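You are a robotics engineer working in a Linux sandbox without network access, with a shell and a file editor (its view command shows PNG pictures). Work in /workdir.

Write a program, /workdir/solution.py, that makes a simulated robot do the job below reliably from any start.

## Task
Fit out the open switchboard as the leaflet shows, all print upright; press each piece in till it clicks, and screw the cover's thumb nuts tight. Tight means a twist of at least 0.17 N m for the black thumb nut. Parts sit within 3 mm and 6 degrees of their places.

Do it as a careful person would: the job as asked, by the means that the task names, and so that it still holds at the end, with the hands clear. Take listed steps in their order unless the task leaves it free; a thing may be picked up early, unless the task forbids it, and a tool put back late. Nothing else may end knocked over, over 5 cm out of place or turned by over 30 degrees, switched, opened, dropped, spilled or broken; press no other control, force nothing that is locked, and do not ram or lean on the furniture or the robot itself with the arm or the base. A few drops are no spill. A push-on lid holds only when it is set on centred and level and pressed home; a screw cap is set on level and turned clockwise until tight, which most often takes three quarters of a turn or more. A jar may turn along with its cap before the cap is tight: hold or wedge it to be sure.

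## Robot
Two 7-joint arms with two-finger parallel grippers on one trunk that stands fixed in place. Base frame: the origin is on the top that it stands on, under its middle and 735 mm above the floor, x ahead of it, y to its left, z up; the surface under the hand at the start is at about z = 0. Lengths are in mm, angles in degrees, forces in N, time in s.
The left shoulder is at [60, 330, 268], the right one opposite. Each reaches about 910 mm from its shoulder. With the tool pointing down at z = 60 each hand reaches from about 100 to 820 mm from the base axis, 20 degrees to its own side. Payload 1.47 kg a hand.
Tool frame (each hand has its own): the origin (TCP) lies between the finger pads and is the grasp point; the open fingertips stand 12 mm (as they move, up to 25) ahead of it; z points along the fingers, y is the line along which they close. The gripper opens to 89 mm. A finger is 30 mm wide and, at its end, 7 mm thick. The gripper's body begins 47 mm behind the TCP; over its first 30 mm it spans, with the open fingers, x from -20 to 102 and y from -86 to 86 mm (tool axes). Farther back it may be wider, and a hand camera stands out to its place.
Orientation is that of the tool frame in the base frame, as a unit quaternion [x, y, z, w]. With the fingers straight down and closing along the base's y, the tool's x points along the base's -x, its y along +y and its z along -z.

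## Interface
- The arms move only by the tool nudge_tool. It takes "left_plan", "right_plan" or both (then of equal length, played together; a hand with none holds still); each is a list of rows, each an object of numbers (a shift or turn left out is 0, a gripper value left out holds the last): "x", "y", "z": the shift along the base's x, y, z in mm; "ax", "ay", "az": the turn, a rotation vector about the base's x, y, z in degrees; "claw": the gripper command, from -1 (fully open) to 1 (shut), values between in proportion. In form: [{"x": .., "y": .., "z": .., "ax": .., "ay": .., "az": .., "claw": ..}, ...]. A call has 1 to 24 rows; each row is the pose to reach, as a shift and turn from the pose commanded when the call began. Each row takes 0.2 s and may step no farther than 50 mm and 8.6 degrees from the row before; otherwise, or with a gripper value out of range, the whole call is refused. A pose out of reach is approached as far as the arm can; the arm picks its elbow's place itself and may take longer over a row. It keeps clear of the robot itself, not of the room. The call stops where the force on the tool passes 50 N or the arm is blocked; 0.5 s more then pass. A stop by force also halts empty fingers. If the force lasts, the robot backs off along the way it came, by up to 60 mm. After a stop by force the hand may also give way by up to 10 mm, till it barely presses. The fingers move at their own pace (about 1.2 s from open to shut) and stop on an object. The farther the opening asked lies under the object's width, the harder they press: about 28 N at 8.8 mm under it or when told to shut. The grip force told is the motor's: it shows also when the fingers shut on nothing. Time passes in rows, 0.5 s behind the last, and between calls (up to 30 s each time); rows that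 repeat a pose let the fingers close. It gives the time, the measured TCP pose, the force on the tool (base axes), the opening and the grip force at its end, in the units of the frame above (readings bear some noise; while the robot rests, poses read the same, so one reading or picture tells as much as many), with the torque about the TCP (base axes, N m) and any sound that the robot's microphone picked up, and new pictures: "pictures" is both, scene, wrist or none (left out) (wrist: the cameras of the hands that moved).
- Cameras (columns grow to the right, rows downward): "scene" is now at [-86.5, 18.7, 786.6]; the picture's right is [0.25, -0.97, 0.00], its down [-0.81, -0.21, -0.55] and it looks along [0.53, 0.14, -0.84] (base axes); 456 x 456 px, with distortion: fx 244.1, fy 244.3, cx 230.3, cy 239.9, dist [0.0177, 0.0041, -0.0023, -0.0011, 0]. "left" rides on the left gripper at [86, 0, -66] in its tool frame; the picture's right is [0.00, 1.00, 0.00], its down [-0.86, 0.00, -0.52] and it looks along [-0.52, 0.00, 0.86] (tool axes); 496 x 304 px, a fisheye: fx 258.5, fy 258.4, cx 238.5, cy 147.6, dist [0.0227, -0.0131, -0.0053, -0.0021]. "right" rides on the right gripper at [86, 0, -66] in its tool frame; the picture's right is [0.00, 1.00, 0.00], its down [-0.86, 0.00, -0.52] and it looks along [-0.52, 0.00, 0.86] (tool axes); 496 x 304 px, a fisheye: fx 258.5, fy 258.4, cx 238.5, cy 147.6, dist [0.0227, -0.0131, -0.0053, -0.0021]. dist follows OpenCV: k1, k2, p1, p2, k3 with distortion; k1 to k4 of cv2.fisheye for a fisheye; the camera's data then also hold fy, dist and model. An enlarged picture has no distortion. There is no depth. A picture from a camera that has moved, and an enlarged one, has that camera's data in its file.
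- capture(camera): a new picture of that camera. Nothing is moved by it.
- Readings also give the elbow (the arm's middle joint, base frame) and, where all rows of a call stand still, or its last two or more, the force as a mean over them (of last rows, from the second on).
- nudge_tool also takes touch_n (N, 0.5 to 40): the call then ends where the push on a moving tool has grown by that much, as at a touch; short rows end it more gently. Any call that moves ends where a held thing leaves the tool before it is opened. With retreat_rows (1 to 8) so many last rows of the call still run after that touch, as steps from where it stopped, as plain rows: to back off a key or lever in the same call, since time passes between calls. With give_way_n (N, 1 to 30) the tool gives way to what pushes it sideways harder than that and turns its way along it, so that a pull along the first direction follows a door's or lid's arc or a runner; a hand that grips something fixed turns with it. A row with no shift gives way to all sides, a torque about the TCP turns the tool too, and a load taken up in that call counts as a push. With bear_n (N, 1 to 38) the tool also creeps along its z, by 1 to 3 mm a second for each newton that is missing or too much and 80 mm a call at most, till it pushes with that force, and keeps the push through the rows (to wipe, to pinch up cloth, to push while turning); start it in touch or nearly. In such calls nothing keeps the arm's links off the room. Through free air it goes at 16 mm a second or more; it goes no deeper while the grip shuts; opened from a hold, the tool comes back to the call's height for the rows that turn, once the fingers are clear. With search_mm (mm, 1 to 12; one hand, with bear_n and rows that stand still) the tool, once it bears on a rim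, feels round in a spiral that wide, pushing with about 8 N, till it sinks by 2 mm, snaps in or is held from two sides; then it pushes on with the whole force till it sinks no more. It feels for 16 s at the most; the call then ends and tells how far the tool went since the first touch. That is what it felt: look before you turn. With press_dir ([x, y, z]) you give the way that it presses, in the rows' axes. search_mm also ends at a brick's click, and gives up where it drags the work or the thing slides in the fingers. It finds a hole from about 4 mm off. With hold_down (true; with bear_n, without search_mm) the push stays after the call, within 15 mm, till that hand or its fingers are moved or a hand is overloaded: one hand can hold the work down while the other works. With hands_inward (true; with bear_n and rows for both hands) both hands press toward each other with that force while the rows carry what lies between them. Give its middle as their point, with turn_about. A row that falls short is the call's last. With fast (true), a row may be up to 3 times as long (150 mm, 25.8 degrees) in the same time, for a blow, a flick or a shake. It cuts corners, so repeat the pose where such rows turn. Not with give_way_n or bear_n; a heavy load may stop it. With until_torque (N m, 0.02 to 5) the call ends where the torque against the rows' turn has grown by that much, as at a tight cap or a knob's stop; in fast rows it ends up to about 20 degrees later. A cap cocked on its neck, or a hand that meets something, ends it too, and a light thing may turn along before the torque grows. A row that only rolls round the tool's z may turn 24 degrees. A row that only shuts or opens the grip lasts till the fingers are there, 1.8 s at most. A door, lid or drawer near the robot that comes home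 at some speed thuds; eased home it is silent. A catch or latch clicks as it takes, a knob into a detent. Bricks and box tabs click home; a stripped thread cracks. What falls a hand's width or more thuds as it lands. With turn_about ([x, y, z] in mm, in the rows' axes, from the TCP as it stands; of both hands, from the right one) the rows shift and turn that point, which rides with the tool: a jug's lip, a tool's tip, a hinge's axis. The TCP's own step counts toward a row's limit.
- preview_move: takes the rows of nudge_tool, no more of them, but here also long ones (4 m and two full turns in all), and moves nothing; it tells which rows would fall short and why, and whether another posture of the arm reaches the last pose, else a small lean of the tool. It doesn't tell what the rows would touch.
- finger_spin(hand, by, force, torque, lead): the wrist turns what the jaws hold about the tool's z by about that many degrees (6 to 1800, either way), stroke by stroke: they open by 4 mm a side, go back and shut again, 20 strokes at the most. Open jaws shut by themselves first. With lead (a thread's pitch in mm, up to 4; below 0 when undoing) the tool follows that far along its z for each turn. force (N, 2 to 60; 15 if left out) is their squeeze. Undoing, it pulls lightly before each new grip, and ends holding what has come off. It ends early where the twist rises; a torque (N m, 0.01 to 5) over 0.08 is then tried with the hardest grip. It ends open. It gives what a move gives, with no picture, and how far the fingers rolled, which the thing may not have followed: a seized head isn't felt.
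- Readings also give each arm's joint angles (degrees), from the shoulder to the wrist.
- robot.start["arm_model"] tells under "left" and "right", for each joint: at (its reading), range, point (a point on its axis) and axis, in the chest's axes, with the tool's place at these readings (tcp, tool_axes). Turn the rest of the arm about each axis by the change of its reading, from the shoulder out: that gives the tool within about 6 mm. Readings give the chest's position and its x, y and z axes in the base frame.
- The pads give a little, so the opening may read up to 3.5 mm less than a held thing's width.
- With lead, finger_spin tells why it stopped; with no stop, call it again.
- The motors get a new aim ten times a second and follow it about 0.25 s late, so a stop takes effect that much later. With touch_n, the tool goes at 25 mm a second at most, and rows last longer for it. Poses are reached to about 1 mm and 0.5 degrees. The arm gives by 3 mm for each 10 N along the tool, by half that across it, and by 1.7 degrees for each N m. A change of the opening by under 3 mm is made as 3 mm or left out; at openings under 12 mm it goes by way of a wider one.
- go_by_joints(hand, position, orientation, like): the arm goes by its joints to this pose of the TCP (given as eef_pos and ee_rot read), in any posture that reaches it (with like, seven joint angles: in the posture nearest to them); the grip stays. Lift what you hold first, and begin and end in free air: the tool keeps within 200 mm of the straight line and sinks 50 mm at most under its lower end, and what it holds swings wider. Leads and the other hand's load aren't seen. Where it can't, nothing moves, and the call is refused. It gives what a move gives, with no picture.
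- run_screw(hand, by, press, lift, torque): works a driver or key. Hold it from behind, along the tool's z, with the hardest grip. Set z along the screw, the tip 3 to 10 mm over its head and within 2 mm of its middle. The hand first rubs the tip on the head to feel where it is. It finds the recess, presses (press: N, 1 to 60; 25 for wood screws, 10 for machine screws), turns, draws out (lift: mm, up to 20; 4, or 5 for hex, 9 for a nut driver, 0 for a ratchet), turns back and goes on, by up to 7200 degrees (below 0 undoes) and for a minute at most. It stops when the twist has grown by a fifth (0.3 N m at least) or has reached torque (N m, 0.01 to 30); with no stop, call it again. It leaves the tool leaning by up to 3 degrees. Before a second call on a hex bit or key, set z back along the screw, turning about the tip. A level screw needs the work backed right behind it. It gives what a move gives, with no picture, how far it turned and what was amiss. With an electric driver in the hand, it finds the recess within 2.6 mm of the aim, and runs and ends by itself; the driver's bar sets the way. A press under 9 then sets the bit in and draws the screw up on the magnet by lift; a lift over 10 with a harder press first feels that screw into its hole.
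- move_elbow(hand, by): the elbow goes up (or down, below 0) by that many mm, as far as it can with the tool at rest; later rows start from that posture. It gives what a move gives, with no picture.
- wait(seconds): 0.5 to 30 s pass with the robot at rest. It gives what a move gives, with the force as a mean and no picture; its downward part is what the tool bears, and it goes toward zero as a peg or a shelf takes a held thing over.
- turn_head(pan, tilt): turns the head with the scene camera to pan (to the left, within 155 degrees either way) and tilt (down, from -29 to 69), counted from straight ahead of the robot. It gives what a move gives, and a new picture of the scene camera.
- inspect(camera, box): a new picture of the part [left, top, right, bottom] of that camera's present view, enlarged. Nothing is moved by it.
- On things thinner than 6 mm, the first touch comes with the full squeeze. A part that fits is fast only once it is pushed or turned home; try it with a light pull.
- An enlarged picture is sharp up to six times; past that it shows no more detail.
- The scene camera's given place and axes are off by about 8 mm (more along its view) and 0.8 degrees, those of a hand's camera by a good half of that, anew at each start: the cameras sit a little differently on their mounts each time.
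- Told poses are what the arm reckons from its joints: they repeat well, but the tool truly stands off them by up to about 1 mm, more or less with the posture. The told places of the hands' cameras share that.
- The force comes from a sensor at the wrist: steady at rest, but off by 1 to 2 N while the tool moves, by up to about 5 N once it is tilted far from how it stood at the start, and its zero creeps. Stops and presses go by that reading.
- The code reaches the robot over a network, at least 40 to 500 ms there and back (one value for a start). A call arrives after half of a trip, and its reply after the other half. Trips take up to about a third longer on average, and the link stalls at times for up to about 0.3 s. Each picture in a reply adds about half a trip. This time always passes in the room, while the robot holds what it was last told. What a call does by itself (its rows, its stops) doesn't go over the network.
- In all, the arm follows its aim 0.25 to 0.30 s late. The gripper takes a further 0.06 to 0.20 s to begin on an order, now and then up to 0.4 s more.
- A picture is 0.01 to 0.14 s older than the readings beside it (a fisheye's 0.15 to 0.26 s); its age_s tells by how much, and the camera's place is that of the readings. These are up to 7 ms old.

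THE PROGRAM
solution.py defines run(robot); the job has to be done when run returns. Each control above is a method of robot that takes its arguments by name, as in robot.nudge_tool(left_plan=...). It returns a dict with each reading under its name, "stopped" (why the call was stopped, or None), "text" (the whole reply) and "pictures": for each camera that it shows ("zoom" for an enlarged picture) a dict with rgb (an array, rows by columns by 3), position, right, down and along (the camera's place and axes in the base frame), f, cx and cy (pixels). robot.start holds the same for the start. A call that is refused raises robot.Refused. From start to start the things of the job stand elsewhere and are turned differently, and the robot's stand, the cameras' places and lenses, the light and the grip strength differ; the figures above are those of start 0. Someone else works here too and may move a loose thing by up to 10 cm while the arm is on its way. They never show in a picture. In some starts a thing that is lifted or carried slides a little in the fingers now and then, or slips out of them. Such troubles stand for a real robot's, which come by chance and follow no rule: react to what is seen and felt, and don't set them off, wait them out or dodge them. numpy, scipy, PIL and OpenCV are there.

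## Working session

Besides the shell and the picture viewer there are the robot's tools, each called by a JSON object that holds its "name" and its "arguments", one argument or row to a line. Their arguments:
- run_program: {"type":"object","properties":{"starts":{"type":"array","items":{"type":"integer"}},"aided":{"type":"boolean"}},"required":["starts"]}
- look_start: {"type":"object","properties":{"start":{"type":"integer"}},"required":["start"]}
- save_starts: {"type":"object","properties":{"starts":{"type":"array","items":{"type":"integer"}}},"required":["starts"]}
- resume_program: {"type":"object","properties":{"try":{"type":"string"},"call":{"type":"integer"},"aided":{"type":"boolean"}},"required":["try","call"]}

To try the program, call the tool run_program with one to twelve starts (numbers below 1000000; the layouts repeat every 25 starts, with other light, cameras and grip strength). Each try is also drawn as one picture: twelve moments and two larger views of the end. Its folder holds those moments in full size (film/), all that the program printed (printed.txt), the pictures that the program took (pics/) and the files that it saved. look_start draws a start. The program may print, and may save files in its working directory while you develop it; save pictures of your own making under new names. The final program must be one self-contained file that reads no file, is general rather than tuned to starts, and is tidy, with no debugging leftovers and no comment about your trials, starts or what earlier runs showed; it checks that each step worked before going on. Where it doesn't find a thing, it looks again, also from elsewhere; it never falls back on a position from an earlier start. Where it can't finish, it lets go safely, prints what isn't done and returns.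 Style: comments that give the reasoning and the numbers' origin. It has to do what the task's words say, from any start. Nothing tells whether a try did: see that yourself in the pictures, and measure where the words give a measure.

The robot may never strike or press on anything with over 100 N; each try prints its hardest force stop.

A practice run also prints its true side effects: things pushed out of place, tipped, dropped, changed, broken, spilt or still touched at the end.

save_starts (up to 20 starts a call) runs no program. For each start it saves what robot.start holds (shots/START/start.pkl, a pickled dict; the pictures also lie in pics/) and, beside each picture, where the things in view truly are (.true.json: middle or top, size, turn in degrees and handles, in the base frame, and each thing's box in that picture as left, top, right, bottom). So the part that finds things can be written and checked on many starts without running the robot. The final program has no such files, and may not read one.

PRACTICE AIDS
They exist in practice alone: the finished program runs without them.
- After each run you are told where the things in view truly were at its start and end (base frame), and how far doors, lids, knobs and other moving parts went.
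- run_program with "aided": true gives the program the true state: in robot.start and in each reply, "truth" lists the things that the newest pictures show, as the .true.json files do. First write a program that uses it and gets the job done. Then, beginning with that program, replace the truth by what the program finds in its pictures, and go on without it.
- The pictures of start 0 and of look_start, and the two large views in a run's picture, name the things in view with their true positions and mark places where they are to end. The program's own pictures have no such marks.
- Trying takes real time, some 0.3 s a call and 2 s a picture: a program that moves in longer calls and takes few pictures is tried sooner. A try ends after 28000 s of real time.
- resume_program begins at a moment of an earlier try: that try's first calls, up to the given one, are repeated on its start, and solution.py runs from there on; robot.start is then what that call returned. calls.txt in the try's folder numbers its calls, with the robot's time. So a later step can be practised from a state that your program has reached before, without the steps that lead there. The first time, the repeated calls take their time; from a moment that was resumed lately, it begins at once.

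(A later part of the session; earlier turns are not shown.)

```bash
cd /workdir && cat src/5_arms.py src/6_holds.py
```

```text
# ---------------------------------------------------------------------------------------------
# The arms.
# ---------------------------------------------------------------------------------------------
WIDEST = 89  # the gripper's opening
CAMERA_AT, CAMERA_LEAN = np.array([86, 0, -66]), 31  # in the tool frame, looking back across it
# Postures to wait in (the first six joints).  The left arm's second one turns its shoulder's
# housing away from the pieces at its foot, with the hand held high.
PARKS = {"left": [(-20, -12, 0, 105, 0, 85), (30, -12, 0, 68, 0, 115)], "right": [(0, -38, 0, 130, 0, 85)]}
MIDDLE = 370, 20, 230  # open ground that both arms reach
CARRYING = 100  # the height of a load's underside: the tallest pieces stand 80 high
ROOM = 8  # between balls, which are a little larger than the parts


def chain_of_balls(radius, *corners):
    middles = np.vstack([np.linspace(a, b, int(norm(b - a) / 45) + 2) for a, b in zip(corners, corners[1:])])
    return np.c_[middles, np.full(len(middles), radius)]


def apart(first, second):
    """The room between two sets of balls."""
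    return (cdist(first[:, :3], second[:, :3]) - first[:, 3:] - second[:, 3]).min()


HAND_BALLS = np.array([(0, 0, -125, 45), (0, -35, -70, 45), (0, 35, -70, 45), (0, -25, -5, 35), (0, 25, -5, 35),
                       (-30, 0, -100, 30), (50, 0, -80, 25), (88, 0, -80, 28)], float)
HEAD_POLE = np.vstack([chain_of_balls(60, 30 * Z, 90 * Z), chain_of_balls(35, 100 * Z, 750 * Z - 150 * X)])


class Trouble(Exception):
    """A step didn't work.  The hands are cleared and it is tried afresh."""


class Refusal(Trouble):
    """The robot has refused a call, and nothing has moved."""


def pointing_down(at, yaw):
    """The tool pose with the fingers down and the camera looking towards this yaw."""
    return frame(at, Z * yaw) @ frame(turn=Y * 180)


def backed(pose, by):
    return pose @ frame(-Z * by)


def viewpoint(eye, target, yaw):
    """The tool pose that puts its camera at eye, with target 8 degrees above the picture's
    middle, since the fingers hide the lower part."""
    sight = unit(np.subtract(target, eye))
    lean = unit(np.cross(-Z, sight)) * np.degrees(np.arccos(-sight[2]))
    return frame(eye, lean) @ pointing_down((0, 0, 0), yaw) @ frame(turn=Y * (CAMERA_LEAN - 8)) @ frame(-CAMERA_AT)


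class Arm:
    def __init__(self, rig, side):
        self.rig, self.side, self.camera = rig, side, Camera()
        self.piece = self.hold = self.taken = None  # what it carries, how, and the tool's pose on it at first
        self.reaching = False  # whether the hand is in among things, and must first back out
        start = rig.robot.start
        model, chest = start["arm_model"][side], from_axes(start["chest position"], *start["chest axes"])
        self.points, self.axes = put(chest, model["point"]), unit(model["axis"] @ chest[:3, :3].T)
        self.at, self.tool = np.array(model["at"]), chest @ from_axes(model["tcp"], *model["tool_axes"])
        self.column = chain_of_balls(60, self.points[0] * [1, 1, 0], self.points[0])
        self.lens = start["pictures"][side]

    def reading(self, name):
        return np.array(self.rig.last[f"{self.side}_{name}"], float)

    @property
    def pose(self):
        return frame(self.reading("eef_pos"), Rotation.from_quat(self.reading("ee_rot")).as_rotvec(degrees=True))

    @property
    def angles(self):
        return self.reading("joint angles")

    @property
    def other(self):
        return self.rig.right if self.side == "left" else self.rig.left

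    @property
    def body(self):
        return gripper(round(float(self.reading("opening")))), self.pose

    @property
    def load(self):
        return self.piece.solid, self.pose @ inv(self.hold.pose)

    def chain(self, angles):
        """The tool's pose at these joint angles, and a point on each joint's axis and that axis."""
        turns = Rotation.from_rotvec(self.axes * (angles - self.at)[:, None], degrees=True).as_matrix()
        pose, link, points, axes = np.eye(4), np.eye(4), [], []
        for point, axis, turn in zip(self.points, self.axes, turns):
            points.append(put(pose, point))
            axes.append(pose[:3, :3] @ axis)
            link[:3, :3], link[:3, 3] = turn, point - turn @ point
            pose = pose @ link
        return pose @ self.tool, np.array(points), np.array(axes)

    def posture(self, goal):
        """Joint angles for this pose with the elbow straight above the arm's line, or None.
        Left to itself the elbow wanders, till the shoulder's housing meets a leaflet."""
        x, y, _ = put(goal, -Z * 247) - self.points[0]  # 247 is from the wrist to the TCP
        angles = np.array([np.degrees(np.arctan2(y, x)) * self.axes[0, 2], 0, 0, 100, 0, 80, 0.])
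        weights = np.repeat([1 / 400, 1], 3)
        for _ in range(25):
            pose, points, axes = self.chain(angles)
            turn = turn_between(pose, goal)
            if abs(turn @ pose[:3, 2]) > 30:
                angles[6] += turn @ axes[6]
                continue
            miss = np.r_[goal[:3, 3] - pose[:3, 3], np.radians(turn)] * weights
            if norm(miss) < 1e-3:
                break
            moves = (np.c_[np.cross(axes, pose[:3, 3] - points), axes] * weights).T * [1, 1, 0, 1, 1, 1, 1]
            step = np.degrees(moves.T @ np.linalg.solve(moves @ moves.T + 1e-3 * np.eye(6), miss))
            angles += step * min(1, 30 / abs(step).max())
        else:
            return None
        angles = (angles + 180) % 360 - 180
        # The first two limits keep the shoulder off the leaflets behind the bench; the others
        # stay clear of the joints' ends and of a stretched elbow or wrist.
        low, high = np.array([[-70, -55, -1, 33, -120, 12, -170], [125, 110, 1, 168, 120, 165, 170]])
        return angles if ((angles > low) & (angles < high)).all() else None

    def balls(self, angles):
        """The arm as balls (x, y, z, radius), its hand last.  The joints' housings stand out
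        sideways, and the two arms are mirror images."""
        pose, (_, shoulder, upper, elbow, _, wrist, flange), axes = self.chain(angles)
        axes = -self.axes[0, 2] * axes
        forearm = wrist + 215 * axes[4]
        return np.vstack([
            self.column,
            chain_of_balls(53, shoulder, shoulder - 72 * axes[1], (shoulder + 3 * upper) / 4, elbow,
                           elbow + 100 * axes[3], forearm + 100 * axes[3], forearm, (forearm + wrist) / 2),
            chain_of_balls(45, (forearm + wrist) / 2, wrist + 70 * axes[5], wrist, put(pose, -Z * 265), flange),
            np.c_[put(pose, HAND_BALLS[:, :3]), HAND_BALLS[:, 3]]])

    def underside(self, angles):
        """The height of the lowest part of the hand and its load."""
        parts = [self.body, self.load] if self.piece else [self.body]
        moved = self.chain(angles)[0] @ inv(self.pose)
        return min(lowest(solid, moved @ pose) for solid, pose in parts)

    def arch(self, start, end):
        """The stops between two postures.  Where a turning wrist would dip the hand among the
        pieces, the shoulder lifts it."""
        way = np.linspace(start, end, 9)
        heights = [self.underside(angles) for angles in way]
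        dip = min(heights[0], heights[-1], CARRYING) - min(heights)
        if dip < 8:
            return []
        stop = way[np.argmin(heights)]
        pose, points, axes = self.chain(stop)
        stop[1] += np.degrees((dip + 15) / np.cross(axes[1], pose[:3, 3] - points[1])[2])
        return self.arch(start, stop) + [stop] + self.arch(stop, end)

    def way(self, start, end):
        """The balls of the arm on a way by the joints, without those of its start."""
        legs = itertools.pairwise([start, *self.arch(start, end), end])
        return np.vstack([self.balls(angles) for leg in legs for angles in np.linspace(*leg, 8)[1:]])

    def parked(self):
        return [np.vstack([HEAD_POLE, self.balls(np.r_[park, 0])]) for park in PARKS[self.side]]

    def reaches(self, *goals, room=ROOM):
        """Whether the arm has postures for these poses that are clear of the robot's fixed parts
        and of the other arm in one of its parks."""
        balls = []
        for goal in goals:
            angles = self.posture(goal)
            if angles is None:
                return False
            balls.append(self.balls(angles))
            if apart(balls[-1][-len(HAND_BALLS):], self.column) < room:
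                return False
        return any(apart(np.vstack(balls), parked) > room for parked in self.other.parked)

    def travel(self, goal, meeting=False):
        """A long way, by the joints.  The robot doesn't keep the hands apart by itself, so the
        other arm is parked if it is in the way, and where that isn't enough this one goes by
        the open middle of the bench."""
        angles, other = self.posture(goal), self.other
        if angles is None:
            raise Trouble(f"the {self.side} hand can't reach {goal[:3, 3].round()}")
        middle = np.r_[self.posture(pointing_down(MIDDLE, 180))[:6], (self.angles[6] + angles[6]) / 2]
        parks, options = [np.r_[park, other.angles[6]] for park in PARKS[other.side]], []
        for stops in ([angles], [middle, angles]):
            # Each leg may be preceded by a move of the other arm.
            for waits in itertools.product([None] + parks * (not meeting), repeat=len(stops)):
                mine, theirs, room, moves = self.angles, other.angles, 50, []
                for wait, stop in zip(waits, stops):
                    if wait is not None:
                        room = min(room, apart(other.way(theirs, wait), self.balls(mine)))
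                        moves.append((other, theirs := wait))
                    room = min(room, apart(self.way(mine, stop), np.vstack([HEAD_POLE, other.balls(theirs)])))
                    moves.append((self, mine := stop))
                options.append((room - 8 * len(moves), room, moves))
            if meeting or max(option[1] for option in options) > 25:
                break
        _, room, moves = max(options, key=lambda option: option[0])
        if room < (-35 if meeting else 0):
            raise Trouble(f"the {self.side} arm has no clear way to {goal[:3, 3].round()}")
        for arm, stop in moves:
            for higher in arm.arch(arm.angles, stop):
                arm.swing(higher)
            arm.swing(stop, goal if stop is angles else None)

    def swing(self, angles, goal=None):
        goal = self.chain(angles)[0] if goal is None else goal
        try:
            self.rig.call("go_by_joints", hand=self.side, position=goal[:3, 3].tolist(), like=angles.tolist(),
                          orientation=Rotation.from_matrix(goal[:3, :3]).as_quat().tolist())
        except Refusal:
            # A wide swing strays too far from the straight line; two halves don't.
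            if abs(angles - self.angles).max() < 25:
                raise
            self.swing((angles + self.angles) / 2)
            self.swing(angles, goal)
        self.check_arrival(goal)

    def glide(self, *goals, pace=40, opening=None, **options):
        """Straight lines through the goals, with rows of at most pace mm; gives the reply."""
        here = start = self.pose
        rows = []
        for goal in goals:
            ends = [np.r_[pose[:3, 3] - start[:3, 3], turn_between(start, pose)] for pose in (here, goal)]
            step = ends[1] - ends[0]
            count = int(max(norm(step[:3]) / pace, norm(step[3:]) / 8)) + 1
            rows += [dict(zip(("x", "y", "z", "ax", "ay", "az"), row.tolist()))
                     for row in np.linspace(*ends, count + 1)[1:]]
            here = goal
        if opening is not None:
            rows[0]["claw"] = claw(opening)
        return self.rig.call("nudge_tool", **{f"{self.side}_plan": rows}, **options)

    def move(self, *goals, **options):
        """A glide through free air.  After a press the commanded pose may stand some millimetres
        off the true one, and so does the end of the next move; a second one mends that."""
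        if not self.glide(*goals, **options)["stopped"] and norm((self.pose - goals[-1])[:3, 3]) > 3:
            self.glide(goals[-1], **options)
        self.check_arrival(goals[-1])

    def check_arrival(self, goal):
        if norm(self.pose[:3, 3] - goal[:3, 3]) > 5:
            self.reaching = True
            self.rig.doubts.append(self.pose[:3, 3])
            raise Trouble(f"the {self.side} hand stopped short: {self.rig.last['stopped']}")

    def has_lost_piece(self):
        """The pads give, so a held thing reads up to 3.5 mm under its width."""
        return self.piece and (self.reading("opening") < max(self.hold.width - 4, 1) or self.reading("grasp_force") < 5)

    def stand(self, rows=1, opening=None, **options):
        """Rows that stay in place, to work the fingers or to press."""
        row = {"z": 0.} if opening is None else {"claw": claw(opening)}
        return self.rig.call("nudge_tool", **{f"{self.side}_plan": [row] * rows}, **options)

    def look(self, target=None, half=110):
        """An enlarged view round the target.  The lens is near enough to an ideal fisheye
        (a pixel for each 1/f radian) to aim with."""
        middle = np.array([238, 110.])
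        if target is not None:
            x, y, z = put(inv(self.pose @ frame(CAMERA_AT, -Y * CAMERA_LEAN)), target)
            middle = [self.lens["cx"], self.lens["cy"]] \
                + self.lens["f"] * np.arctan2(np.hypot(x, y), z) * unit(np.array([y, -x]))
        left, top = np.clip(middle - half, 0, np.array(self.lens["rgb"].shape[1::-1]) - 2 * half).astype(int).tolist()
        reply = self.rig.robot.inspect(camera=self.side, box=[left, top, left + 2 * half, top + 2 * half])
        return View(reply["pictures"]["zoom"], self.camera, [arm.body for arm in self.rig.arms])


def claw(opening):
    return float(np.clip(1 - 2 * opening / WIDEST, -1, 1))


class Rig:
    """The robot with its last readings."""

    def __init__(self, robot):
        self.robot, self.last = robot, robot.start
        self.arms = self.left, self.right = Arm(self, "left"), Arm(self, "right")
        self.clicks = 0
        self.doubts = []  # places where things may no longer be as they were seen

    def call(self, name, **arguments):
        try:
            self.last = getattr(self.robot, name)(**arguments)
        except self.robot.Refused as refusal:
            raise Refusal(str(refusal)) from None
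        self.clicks += "snap" in (self.last.get("heard") or "")
        for arm in self.arms:
            if arm.has_lost_piece():
                kind, (_, pose) = arm.piece.kind, arm.load
                self.doubts.append(put(pose, arm.piece.solid.centre))
                arm.piece, arm.reaching = None, True
                raise Trouble(f"the {kind} has left the fingers")
        return self.last
# ---------------------------------------------------------------------------------------------
# Ways to hold a piece.
# ---------------------------------------------------------------------------------------------
# pose is the tool's in the piece's frame; turn is the symmetry that makes it a fitting hold;
# roll is by how much the hand leans towards one finger as it comes in.
Hold = collections.namedtuple("Hold", "pose width merit turn roll", defaults=[None, 0])

# The holds to fit a piece with, all from above and closing along y, the best first: width,
# place of the pads' middle and height of the fingertips.  The tips stay just above whatever is
# beside the piece in its seat.  The 30 mm pads are wider than a slot, so on narrow pieces they
# stand out on the side where the rail is still empty.
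FITTING = {
    "bar": [(11, x, 0, 8) for x in (0, -10, 10)],
    "plate": [(10, 0, 0, 10)] + [(4, x, 0, 27.5) for x in (0, -10, 10)],
    "switch": [(44.8, 1, 0, 45.5)],
    "base": [(45, 1, 0, 45.5)],
    "cartridge": [(38.8, 8, 0, 36)],
    "breaker": [(44.8, 8.5, 0, 45.5)],
    "cover": [(8, -62, -60, 4), (8, 62, 60, 4)],
    "nut": [(25, 0, 0, 8), (25, 0, 0, 10.5)],
    "blank": [(44.8, 8.5, 0, 11.5)],
}


def symmetries(kind):
    """The turns that leave a piece as it was."""
    if kind == "nut":
        return [frame(turn=Z * yaw) for yaw in range(0, 180, 15)]
    if has_lever(kind) or kind == "cover":
        return [np.eye(4)]
    axes = [0 * Z, Z] + [X, Y] * (kind == "entry plate")
    return [turned(np.eye(4), SHAPES[kind].centre, axis * 180) for axis in axes]


@functools.cache
def fitting_holds(kind):
    """The fitting holds for each way round that the piece is as good."""
    return [Hold(turn @ pointing_down((x, y, tip + fingertip(width)), yaw), width, .8 if rank else 1, turn)
            for rank, (width, x, y, tip) in enumerate(FITTING[kind.split()[-1]])
            for turn in symmetries(kind) for yaw in (0, 180)]


def approach(piece, hold):
    """The tool's pose for taking this hold.  After a roll the pads turn the piece as they close."""
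    return piece.pose @ turned(hold.pose, put(hold.pose, Z * (fingertip(hold.width) - 4)), hold.pose[:3, 0] * hold.roll)


def upmost(pose):
    """The piece's own axis that points most nearly up."""
    axis = abs(pose[2, :3]).argmax()
    return tuple(AXES[axis] * np.sign(pose[2, axis]))


@functools.cache
def carrying_holds(kind, up):
    """Holds on a piece that rests with this axis up, the best first: the pads on two opposite
    faces, near the middle, and never on a lever.  Leaning ones add reach, and rolled ones get
    at a piece beside a wall."""
    solid, up = SHAPES[kind], np.array(up)
    local, normals, paint, area = solid.faces
    floor, height = (solid.skin @ up).min(), np.ptp(solid.skin @ up)
    tips = sorted({max(2., round(height - depth)) for depth in (7, 14, 28, 50)})
    yaws = range(0, 360, 45 if kind == "nut" else 90)
    holds = []
    for yaw, lean, offset, tip in itertools.product(yaws, (0, -22, 22, -42, 42), range(-24, 25, 8), tips):
        closing = put(frame(turn=up * yaw), np.roll(up, 1))
        side = np.cross(closing, -up)
        corner = 15 * abs(np.sin(np.radians(lean)))  # a leaning pad's corner is lower than its middle
        at = solid.centre + offset * side + (floor + tip + corner - solid.centre @ up) * up
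        pose = from_axes(at, side, closing, -up) @ frame(turn=Y * lean)
        x, y, z = put(inv(pose), local).T
        between = (abs(x) < 15) & (z < 0) & (z > -39)
        if not between.any():
            continue
        low, high = y[between].min(), y[between].max()
        pads = [between & (abs(y - end) < .6) & (abs(normals @ closing) > .9) for end in (low, high)]
        grip = min(area[pad].sum() for pad in pads)
        on_lever = ~np.isin(paint[pads[0] | pads[1]], (WHITE, METAL)) & has_lever(kind)
        if grip < 45 or high - low > WIDEST - 8 or on_lever.mean() > .3:
            continue
        first, second = (np.average(local[pad], 0, area[pad]) for pad in pads)
        width = round(high - low, 1)
        pose = backed(pose @ frame(Y * (low + high) / 2), fingertip(width))
        if norm(np.cross(second - first, closing)) < 4 and clearance(pose, width + 3, solid.skin) > 1:
            askew = abs(((first + second) / 2 - solid.centre) @ side)
            merit = min(grip / 300, 1) - askew / 25 - abs(offset) / 100 - abs(lean) / 60
            rolls = (0, -12, 12, -24, 24) if width < 50 and tip == tips[-1] and not lean else (0,)
            holds += [Hold(pose, width, merit - abs(roll) / 40, roll=roll) for roll in rolls]
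    if kind == "nut" and up[2] < 1:  # it leaves room for a second hand only if held by 4 mm of its collar
        tip, sides = (4 * Z, (X, Y, -X, -Y)) if up[2] else (-11 * Z - 6 * up, (Z, -Z))
        holds += [Hold(backed(from_axes(tip, side, np.cross(side, up), -up), fingertip(15)), 15, 0) for side in sides]
    return sorted(holds, key=lambda hold: -hold.merit)


def clearance(tool, opening, points):
    """How near the hand comes to the points on its way in along z; 20 at the most."""
    hand, points = gripper(round(min(opening, WIDEST)), 100), put(inv(tool), points)
    points = points[((points > hand.low - 20) & (points < hand.high + 20)).all(1)]
    return hand.distance(points).min(initial=20)


def hands_apart(give, take):
    """The room between two hands on one piece, as the one comes and the other goes."""
    return min(clearance(moving.pose, moving.width + 12, put(still.pose, gripper(round(still.width)).skin))
               for moving, still in ((give, take), (take, give)))


def meetings(solid, give, take):
    """Poses of the piece for a handover between the arms: the hands lean alike from either
    side, well in from the bench's edge and just above anything on it."""
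    across, down = unit(take.pose[:3, 2] - give.pose[:3, 2]), take.pose[:3, 2] + give.pose[:3, 2]
    parts = [(solid, np.eye(4))] + [(gripper(round(hold.width)), hold.pose) for hold in (give, take)]
    for down in [unit(down)] if norm(down) > .1 else [take.pose[:3, 0], -take.pose[:3, 0]]:
        level = inv(from_axes(take.pose[:3, 3], np.cross(across, down), -across, -down))
        height = CARRYING - min(lowest(part, level @ pose) for part, pose in parts)
        for (x, y), yaw in itertools.product(((360, 110), (400, 70), (450, 100)), (0, -20, 20)):
            yield frame((x, y, height), Z * yaw) @ level
```

```bash
cd /workdir && cat src/7_bench.py src/8_planner.py
```

```text
# ---------------------------------------------------------------------------------------------
# What is where on the bench.
# ---------------------------------------------------------------------------------------------
def on_rail(slot, z=5.5):
    """The rail has 14 slots of 18 mm, numbered from the left as in the leaflet."""
    return 18 * (slot - 7.5), 0, z


# The leaflet's steps 2 to 9: each piece and its seat in the box's frame.
STEPS = [("blue bar", (-85, 64.4, 25.3)), ("green bar", (85, 64.4, 25.3)),
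         ("entry plate", (0, 91, 17.5)),
         ("main switch", on_rail(1.5)), ("leakage switch", on_rail(3.5)), ("surge base", on_rail(5.5)),
         ("cartridge", (-44.75, 0, 27.5)), ("cartridge", (-27.25, 0, 27.5)),
         *((f"{colour} breaker", on_rail(slot))
           for slot, colour in enumerate(("green", "green", "blue", "yellow", "blue", "yellow"), 7)),
         ("cover", (0, 0, BOX_TOP)),
         *(("nut", (*stud, BOX_TOP + 3)) for stud in STUDS),
         ("blank", on_rail(13, BOX_TOP - 5)), ("blank", on_rail(14, BOX_TOP - 5))]

# Views that cover the bench at least twice over, from differing sides: eye, target and yaw, in
# a frame along the bench, which runs at 45 degrees past the left shoulder.
ALONG_BENCH = frame(turn=Z * 45)
SURVEY = {
    "left": [((830, -50, 420), (930, -110), -45), ((800, -250, 420), (920, -260), -90),
             ((830, -80, 440), (640, -100), -110), ((760, -230, 450), (760, -230), -190),
             ((640, 30, 440), (620, -120), -200), ((620, -100, 450), (620, -100), 135),
             ((560, -260, 450), (560, -230), 135), ((370, -270, 450), (350, -220), 135),
             ((400, -110, 450), (380, -30), 135)],
    "right": [((180, -290, 440), (200, -220), 0), ((190, -130, 440), (230, -10), 0),
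              ((370, -160, 400), (620, -100), 30), ((450, -250, 430), (620, -100), -30)],
}
SURE = .2  # the lead that settles a piece's kind and way round; half as much does from near


@functools.cache
def board(*steps):
    """The box with these pieces in their seats."""
    return Solid(BOX.blocks + [(block[0], *(block[1:7] + np.repeat(at, 2)), *block[7:])
                               for kind, at in steps for block in SHAPES[kind].blocks], step=4)


class Bench:
    def __init__(self, rig):
        self.rig, self.box, self.fitted, self.loose = rig, None, [], []
        self.slices = self.top = self.rough = self.strange = None
        self.searched = []  # the places looked round since the last survey or pick

    @property
    def known(self):
        return [(board(*self.fitted), self.box)] + [piece.body for piece in self.loose]

    def things(self, near, *but):
        """The known (solid, pose) things that may be in the way of a hand at this point."""
        things = self.known[:1] + [piece.body for piece in self.loose if piece not in but]
        return [(solid, pose) for solid, pose in things
                if norm((put(pose, solid.centre) - near)[:2]) < solid.radius + 170]

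    def points(self, near, *but):
        return np.vstack([np.zeros((0, 3))] + [put(pose, solid.skin) for solid, pose in self.things(near, *but)])

    def seat(self, kind):
        """The pose of the next empty seat for this kind."""
        return self.box @ frame(next(step[1] for step in STEPS if step[0] == kind and step not in self.fitted))

    def in_the_way(self, kind):
        """The loose pieces that lie where the next piece of this kind, or the hand on it, comes down."""
        seat, solid = self.seat(kind), SHAPES[kind]
        for piece in self.loose:
            points = put(inv(seat) @ piece.pose, piece.solid.skin)
            if ((points > solid.low) & (points < solid.high))[:, :2].all(1).any() or any(
                    clearance(inv(hold.turn) @ hold.pose, hold.width + 9, points) < 2 for hold in fitting_holds(kind)):
                yield piece

    def shortfall(self):
        """For each kind, how many more are needed than are known."""
        counts = collections.Counter(step[0] for step in STEPS if step not in self.fitted)
        counts.subtract(piece.kind for piece in self.loose + [arm.piece for arm in self.rig.arms if arm.piece])
        return counts

    def missing(self):
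        return list(self.shortfall().elements())

    def sort_out(self):
        """Hidden levers can leave one too many of a kind: the least sure is the missing lookalike."""
        for kind in self.missing():
            spare = [piece for piece in self.loose if self.shortfall()[piece.kind] < 0 and piece.kind in lookalikes(kind)]
            if spare:
                piece = min(spare, key=lambda piece: piece.lead)
                piece.become(Piece(kind, piece.pose))

    def survey(self, count):
        """Looks over the whole bench; each time after the first from places 30 mm to one side."""
        views, aside = [], put(frame(turn=Z * 120 * count), X * 30 * (count > 0))
        for arm in self.rig.arms:
            own = []
            for eye, target, yaw in SURVEY[arm.side]:
                poses = [viewpoint(put(ALONG_BENCH, eye) + shift, put(ALONG_BENCH, (*target, 0)), yaw)
                         for shift in (aside, 0)]
                arm.travel(poses[not arm.reaches(poses[0])])
                own.append(arm.look())
            if arm.camera.white is None:
                arm.camera.balance(own)
            views += own
        if self.box is None:
            self.find_box(views)
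        self.check(views)
        self.rig.doubts, self.searched = [], []
        self.search(Slices(views, BENCH_MIDDLE, BENCH_RADIUS))
        self.map_out(views)

    def find_box(self, views):
        """Nearer views of the box are added till both cameras are calibrated on it."""
        box = calibrate(views)
        if box is None:
            raise Trouble("the switchboard isn't in sight")
        views = list(views)
        for arm in reversed(self.rig.arms):
            poses = itertools.islice(self.viewpoints(arm, box[:3, 3], 330, 20), 3)
            views += self.look_from([(arm, pose) for pose in poses], box[:3, 3], 130)
        self.box = calibrate(views)
        if self.box is None or not all(arm.camera.calibrated for arm in self.rig.arms):
            self.box = None
            raise Trouble("the views of the switchboard don't agree")

    def viewpoints(self, arm, target, distance, lean, bearings=(180, 300, 60, 240, 0, 120)):
        """Poses in reach that look down at the target from these sides, leaning more if need be."""
        for lean, bearing in itertools.product((lean, lean + 20), bearings):
            eye = put(frame(target, Z * bearing) @ frame(turn=Y * lean), Z * distance)
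            for yaw in (180, 120, 240):
                pose = viewpoint(eye, target, bearing + yaw)
                if arm.reaches(pose, room=40) and (self.strange is None or clearance(pose, WIDEST, self.strange) > 5):
                    yield pose
                    break

    def look_from(self, poses, target, half):
        views = []
        for arm, pose in poses:
            arm.travel(pose)
            views.append(arm.look(target, half))
        return views

    def look_around(self, place):
        """Brings the map up to date round a place where something fell or was moved."""
        target, poses = np.r_[place[:2], 20], []
        for bearing in range(np.random.default_rng(int(self.rig.last["time_s"])).integers(72), 360, 72):
            sides = bearing, bearing + 24, bearing - 24
            poses += itertools.islice(((arm, pose) for arm in self.rig.arms
                                       for pose in self.viewpoints(arm, target, 380, 20, sides)), 1)
        views = self.look_from(sorted(poses, key=lambda pair: pair[0].side), target, 115)
        self.searched.append(place)
        self.rig.doubts = [doubt for doubt in self.rig.doubts if norm((doubt - place)[:2]) > 60]
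        count = len(self.rig.doubts)
        if views:
            self.check(views)
            self.search(Slices(views, target, 260), place)
        self.rig.doubts = [doubt for k, doubt in enumerate(self.rig.doubts)
                           if self.missing() and (k < count or norm((doubt - place)[:2]) > 60)]

    def check(self, views, target=None):
        """Fits the loose pieces to new views.  One that isn't there any more has to be sought."""
        for piece in list(self.loose):
            others, spots = self.things(piece.centre, piece), put(piece.pose, piece.solid.skin[::11])
            if piece is not target and max((view.sees(spots, others).mean() for view in views), default=0) < .75:
                continue  # too little of it is in sight
            pose, edges = settle(views, *piece.body, others)
            colours = colour_share(views, piece.solid, pose, others)
            if edges > .5 and colours > .65:
                piece.pose = pose
            elif piece is target or edges < .35 or colours < .5:
                self.loose.remove(piece)
                self.rig.doubts.append(piece.centre)

    def search(self, slices, place=None):
        """Adds the missing pieces that the views of this place, or of the whole bench, show.  The
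        cover comes first: it is large, and its parts look like other white pieces.  Among the
        many poses of a fallen piece one will fit by chance, so such a match counts only where
        all the views are aimed; elsewhere it is a place to look at next."""
        grades, hunches = (.65, .55, .45) if place is None else (.65, .55), []
        for first in (True, False):
            self.loose += find(slices, [kind for kind in self.missing() if (kind == "cover") == first], self.known, grades)
            for kind in [kind for kind in self.missing() if (kind == "cover") == first]:
                for edges, piece in find_fallen(slices, kind, self.known)[:3]:
                    if edges > .55 and place is not None and norm((piece.centre - place)[:2]) < piece.solid.radius + 70:
                        self.loose.append(piece)
                        break
                    if edges > grades[-1] and all(norm((piece.centre - other)[:2]) > 50 for other in self.searched):
                        hunches.append((edges, tuple(piece.centre)))
        self.rig.doubts += [np.array(hunch) for _, hunch in sorted(hunches)]

    def map_out(self, views):
        """Whatever is large and neither bare top nor known may be a leaflet, which leans back by
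        half its height.  So such parts get points that rise at that slope from their border."""
        self.slices = slices = Slices(views, BENCH_MIDDLE, BENCH_RADIUS)
        taken = slices.grown(slices.tops(self.known) > 0, 20)
        self.top = slices.bare | taken
        # A low wooden rack has the top's own colour, and shows only by its edges.
        edges = np.max([slices.line_cuts(height).max(0) for height in (6, 12, 18)], 0) > .75
        self.rough = cv2.blur(np.float32(edges & ~taken), (45, 45))
        large = slices.grown(~slices.grown(self.top, 40), 40)
        depth = cv2.distanceTransform(np.uint8(large), cv2.DIST_L2, 5)[::3, ::3] * slices.CELL
        rows, columns = np.nonzero((depth > 0) & (depth < 130))
        self.strange = np.c_[slices.corner + 3 * slices.CELL * np.c_[columns, rows], 20 + 2 * depth[rows, columns]]

    def make_sure(self, piece):
        """Windows and screws show only from the piece's own ends, so it is looked at from there."""
        ends = [piece.pose[:2, axis] * side for axis in (2, 1) for side in (1, -1) if abs(piece.pose[2, axis]) < .7]
        views = []
        for x, y in ends:
            if views and piece.lead > SURE / 2:
                break
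            bearing = np.degrees(np.arctan2(y, x))
            poses = ((arm, pose) for arm in reversed(self.rig.arms)
                     for pose in self.viewpoints(arm, piece.centre, 380, 35, (bearing, bearing - 35, bearing + 35)))
            views += self.look_from(itertools.islice(poses, 1), piece.centre, 50)
            seen, edges = identify(views, piece.kind, piece.pose, self.things(piece.centre, piece))
            if edges > .45:
                piece.become(seen)
        piece.examined = True
# ---------------------------------------------------------------------------------------------
# Choosing how to get a piece into the left hand.
# ---------------------------------------------------------------------------------------------
Grasp = collections.namedtuple("Grasp", "score arm piece hold opening")
Drag = collections.namedtuple("Drag", "arm piece tool shift")


def hover(tool):
    """The pose, back along the tool's z, where the fingertips are above everything."""
    return backed(tool, max((CARRYING + 10 - put(tool, Z * 24)[2]) / max(-tool[2, 2], .5), 70))


def raised(solid, pose):
    """The shift that lifts a thing to where it is carried."""
    return frame(Z * max(CARRYING - lowest(solid, pose), 25 * (lowest(solid, pose) < CARRYING - 10)))


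def best_of(grasps):
    return max(filter(None, grasps), key=lambda grasp: grasp.score, default=None)


class Planner:
    def __init__(self, bench):
        self.bench, self.rig = bench, bench.rig
        self.failed = []  # tool poses that didn't work out

    def rate(self, arm, piece, hold, points):
        """The grasp with this hold, or None if the arm can't reach it or the hand has no room."""
        tool = approach(piece, hold)
        if lowest(gripper(round(hold.width)), tool) < .5 or clearance(tool, hold.width, points) < 1 \
                or not arm.reaches(tool, hover(tool), raised(*piece.body) @ tool):
            return None
        # A wide opening forgives more; a narrow one fits between neighbours.
        play = [(gap / 2 - abs(hold.roll) / 15, hold.width + gap) for gap in (7, min(14, WIDEST - hold.width))]
        room, opening = max((min(clearance(tool, opening, points), side), opening) for side, opening in play)
        if room < 1:
            return None
        score = hold.merit + min(room, 5) / 5 - (clearance(tool, opening, self.bench.strange) < 3) \
            - sum(norm(tool[:3, 3] - other[:3, 3]) < 12 and norm(turn_between(tool, other)) < 15
                  for other in self.failed)
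        return Grasp(score, arm, piece, hold, opening)

    def best(self, arm, piece, holds, but, suits=lambda hold: True):
        """The best grasp among the holds that suit what is to follow, or None."""
        best, points = None, self.bench.points(piece.centre, piece, *but)
        for hold in holds:
            if best and best.score > hold.merit + .8:
                break  # the holds come best first, and room adds 1 at the most
            grasp = self.rate(arm, piece, hold, points)
            if grasp and (not best or grasp.score > best.score) and suits(hold):
                best = grasp
        return best

    def seats(self, kind, hold):
        """Whether the left arm can bring this hold to the next seat for that kind."""
        seat = self.bench.seat(kind)
        tool = seat @ inv(hold.turn) @ hold.pose
        return self.rig.left.reaches(tool, raised(SHAPES[kind], seat) @ tool)

    def route(self, kind, pose):
        """The piece's poses on its way from this one to above its seat.  A cover that has to turn
        stops half way, and to the front, so that its corners swing clear of the leaflet."""
        first, last = (raised(SHAPES[kind], end) @ end for end in (pose, self.bench.seat(kind)))
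        turn = turn_between(first, last)
        if kind != "cover" or norm(turn) < 30:
            return [last]
        return [frame((last - first)[:3, 3] / 2 - 50 * last[:3, 1]) @ turned(first, first[:3, 3], turn / 2), last]

    def brings(self, piece, hold):
        """Whether the left arm can seat the piece without turning a cover the long way round."""
        if piece.kind == "cover":
            postures = [self.rig.left.posture(pose @ hold.pose) for pose in [piece.pose] + self.route("cover", piece.pose)]
            if any(angles is None for angles in postures) or abs(np.diff(postures, axis=0)).max() > 150:
                return False
        return self.seats(piece.kind, hold)

    def handover(self, piece, give, least_room):
        """The left hand's hold and the piece's pose for taking it from the right one, or None."""
        left, right = self.rig.arms
        takes = [(hands_apart(give, take), take) for take in fitting_holds(piece.kind)
                 if take.pose[:3, 2] @ give.pose[:3, 2] < .5 and self.seats(piece.kind, take)]
        for room, take in sorted(takes, key=lambda option: -min(option[0], 6) / 6 - option[1].merit):
            for pose in meetings(piece.solid, give, take) if room > least_room else ():
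                if all(arm.reaches(pose @ hold.pose, backed(pose @ hold.pose, 90))
                       for arm, hold in ((left, take), (right, give))):
                    return take, pose
        return None

    def to_fit(self, piece, *but):
        """A grasp by the left hand to fit the piece with, else one by the right to hand it over."""
        left, right = self.rig.arms
        upright = [hold for hold in fitting_holds(piece.kind) if (piece.pose @ hold.pose)[2, 2] < -.7]
        if upright:
            return self.best(left, piece, upright, but, lambda hold: self.brings(piece, hold))
        return self.best(right, piece, carrying_holds(piece.kind, upmost(piece.pose)), but,
                         lambda hold: self.handover(piece, hold, 4))

    def to_carry(self, piece, *but):
        holds = carrying_holds(piece.kind, upmost(piece.pose)) if piece.kind != "cover" else []
        return best_of(self.best(arm, piece, holds, but) for arm in self.rig.arms)

    def to_drag(self, piece):
        """Shut fingertips on a piece's top can drag it to where it can be taken.  Its long way
        comes first, as it may tip over the other way."""
        bench, solid = self.bench, piece.solid
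        things, points = bench.things(piece.centre, piece), bench.points(piece.centre, piece)
        skin = put(piece.pose, solid.faces[0])
        top = skin[skin[:, 2] > skin[:, 2].max() - 1].mean(0) + Z * fingertip(2)
        ways = [unit(piece.pose[:3, axis] * [side, side, 0]) for axis in np.argsort(solid.low - solid.high)
                for side in (1, -1) if abs(piece.pose[2, axis]) < .7]
        for way in ways:
            ends = []
            for length in range(8, 60, 4):
                there = Piece(piece.kind, frame(way * length) @ piece.pose)
                if any(other.distance(put(inv(pose), skin + way * length + 2 * Z)).min() < 0 for other, pose in things) \
                        or not bench.top[bench.slices.cells(there.centre)]:
                    break
                if grasp := self.to_fit(there, piece) or self.to_carry(there, piece):
                    ends.append((grasp.score, length))
            if not ends:
                continue
            shift, bearing = way * max(ends)[1], np.degrees(np.arctan2(way[1], way[0]))
            for aside, yaw, arm in itertools.product((0, -5, 5), range(0, 360, 90), self.rig.arms):
                tool = pointing_down(top + aside * np.cross(way, Z), bearing + yaw)
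                if min(clearance(pose, 2, points) for pose in (tool, frame(shift) @ tool)) > 1.5 \
                        and arm.reaches(hover(tool), tool, frame(shift) @ tool):
                    return Drag(arm, piece, tool, shift)
        return None

    def next_move(self, pieces):
        """The way to one of these pieces: a grasp to fit it with, else one to move it to a better
        place, else one to clear a neighbour away, else a drag."""
        grasp = best_of(map(self.to_fit, pieces))
        if not grasp or grasp.score < .3 or grasp.hold.roll:  # rolled pads may squirt the piece out
            grasp = best_of([grasp, *map(self.to_carry, pieces)])
        if grasp:
            return grasp
        near = sorted(((gap(*piece.body, *other.body), piece, other) for piece in pieces for other in self.bench.loose
                       if other is not piece and gap(*piece.body, *other.body) < 50), key=lambda pair: pair[0])
        movable = [(piece, grasp) for _, piece, other in near if (grasp := self.to_carry(other))]
        for piece, grasp in movable:
            if self.to_fit(piece, grasp.piece) or self.to_carry(piece, grasp.piece):
                return grasp
        for move in itertools.chain(map(self.to_drag, pieces), (grasp for _, grasp in movable)):
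            if move:
                return move
        self.rig.doubts.append(pieces[0].centre)
        raise Trouble(f"there is no room to take the {pieces[0].kind}")

    def free_place(self, arm):
        """A pose on the open top where the arm can set its piece down, if possible one from
        where the piece can go on to its seat."""
        bench, slices, piece, hold = self.bench, self.bench.slices, arm.piece, arm.hold
        if piece.kind == "cover":
            return piece.pose  # no other place is as sure to be large enough
        room = cv2.distanceTransform(np.uint8(bench.top & (slices.tops(bench.known) == 0)), cv2.DIST_L2, 5) * slices.CELL
        rows, columns = 6 * np.array(np.nonzero(room[::6, ::6] > 28))
        spots = np.c_[slices.corner + slices.CELL * np.c_[columns, rows], np.zeros(len(rows))]
        # Both arms reach the ground straight ahead of the robot best.  Where the piece came
        # from it was in the way, or in a bad place.
        merit = np.minimum(room[rows, columns], 70) - 300 * bench.rough[rows, columns] \
            - norm(spots - (370, 80, 0), axis=1) / 5
        for place in [piece.centre] + [tool[:3, 3] for tool in self.failed]:
            merit -= np.maximum(100 - norm((spots - place)[:, :2], axis=1), 0)
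        rest, fallbacks = steadiest(piece, hold), []
        for rank in range(min(len(spots), 60)):
            if rank > 20 and fallbacks:
                break
            spot = spots[merit.argmax()]
            merit -= np.maximum(150 - 4 * norm(spots - spot, axis=1), 0)  # the next try is elsewhere
            points = bench.points(spot)
            for yaw in range(0, 360, 45):
                there = Piece(piece.kind, frame(spot, Z * yaw) @ rest)
                if room[slices.cells(put(there.pose, piece.solid.skin))].min() > 15 \
                        and (down := self.rate(arm, there, hold, points)):
                    again = down.score > hold.merit + .5 and self.to_fit(there)
                    if again and again.score > .6:
                        return there.pose
                    fallbacks.append(down._replace(score=down.score - rank / 50))
        if not fallbacks:
            raise Trouble(f"there is no place to set the {piece.kind} down")
        return best_of(fallbacks).piece.pose


def steadiest(piece, hold):
    """The resting pose that is low and leaves the hand upright; never one on a lever.  Where the
    fingertips would touch first, it is raised by that much."""
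    ups = [*AXES, -X, -Y] + [-Z] * (not has_lever(piece.kind))
    rest = min((standing(piece.solid, up) for up in ups),
               key=lambda rest: (rest @ hold.pose)[2, 2] + put(rest, piece.solid.centre)[2] / 100)
    return frame(Z * max(1 - lowest(gripper(round(hold.width)), rest @ hold.pose), 0)) @ rest
```

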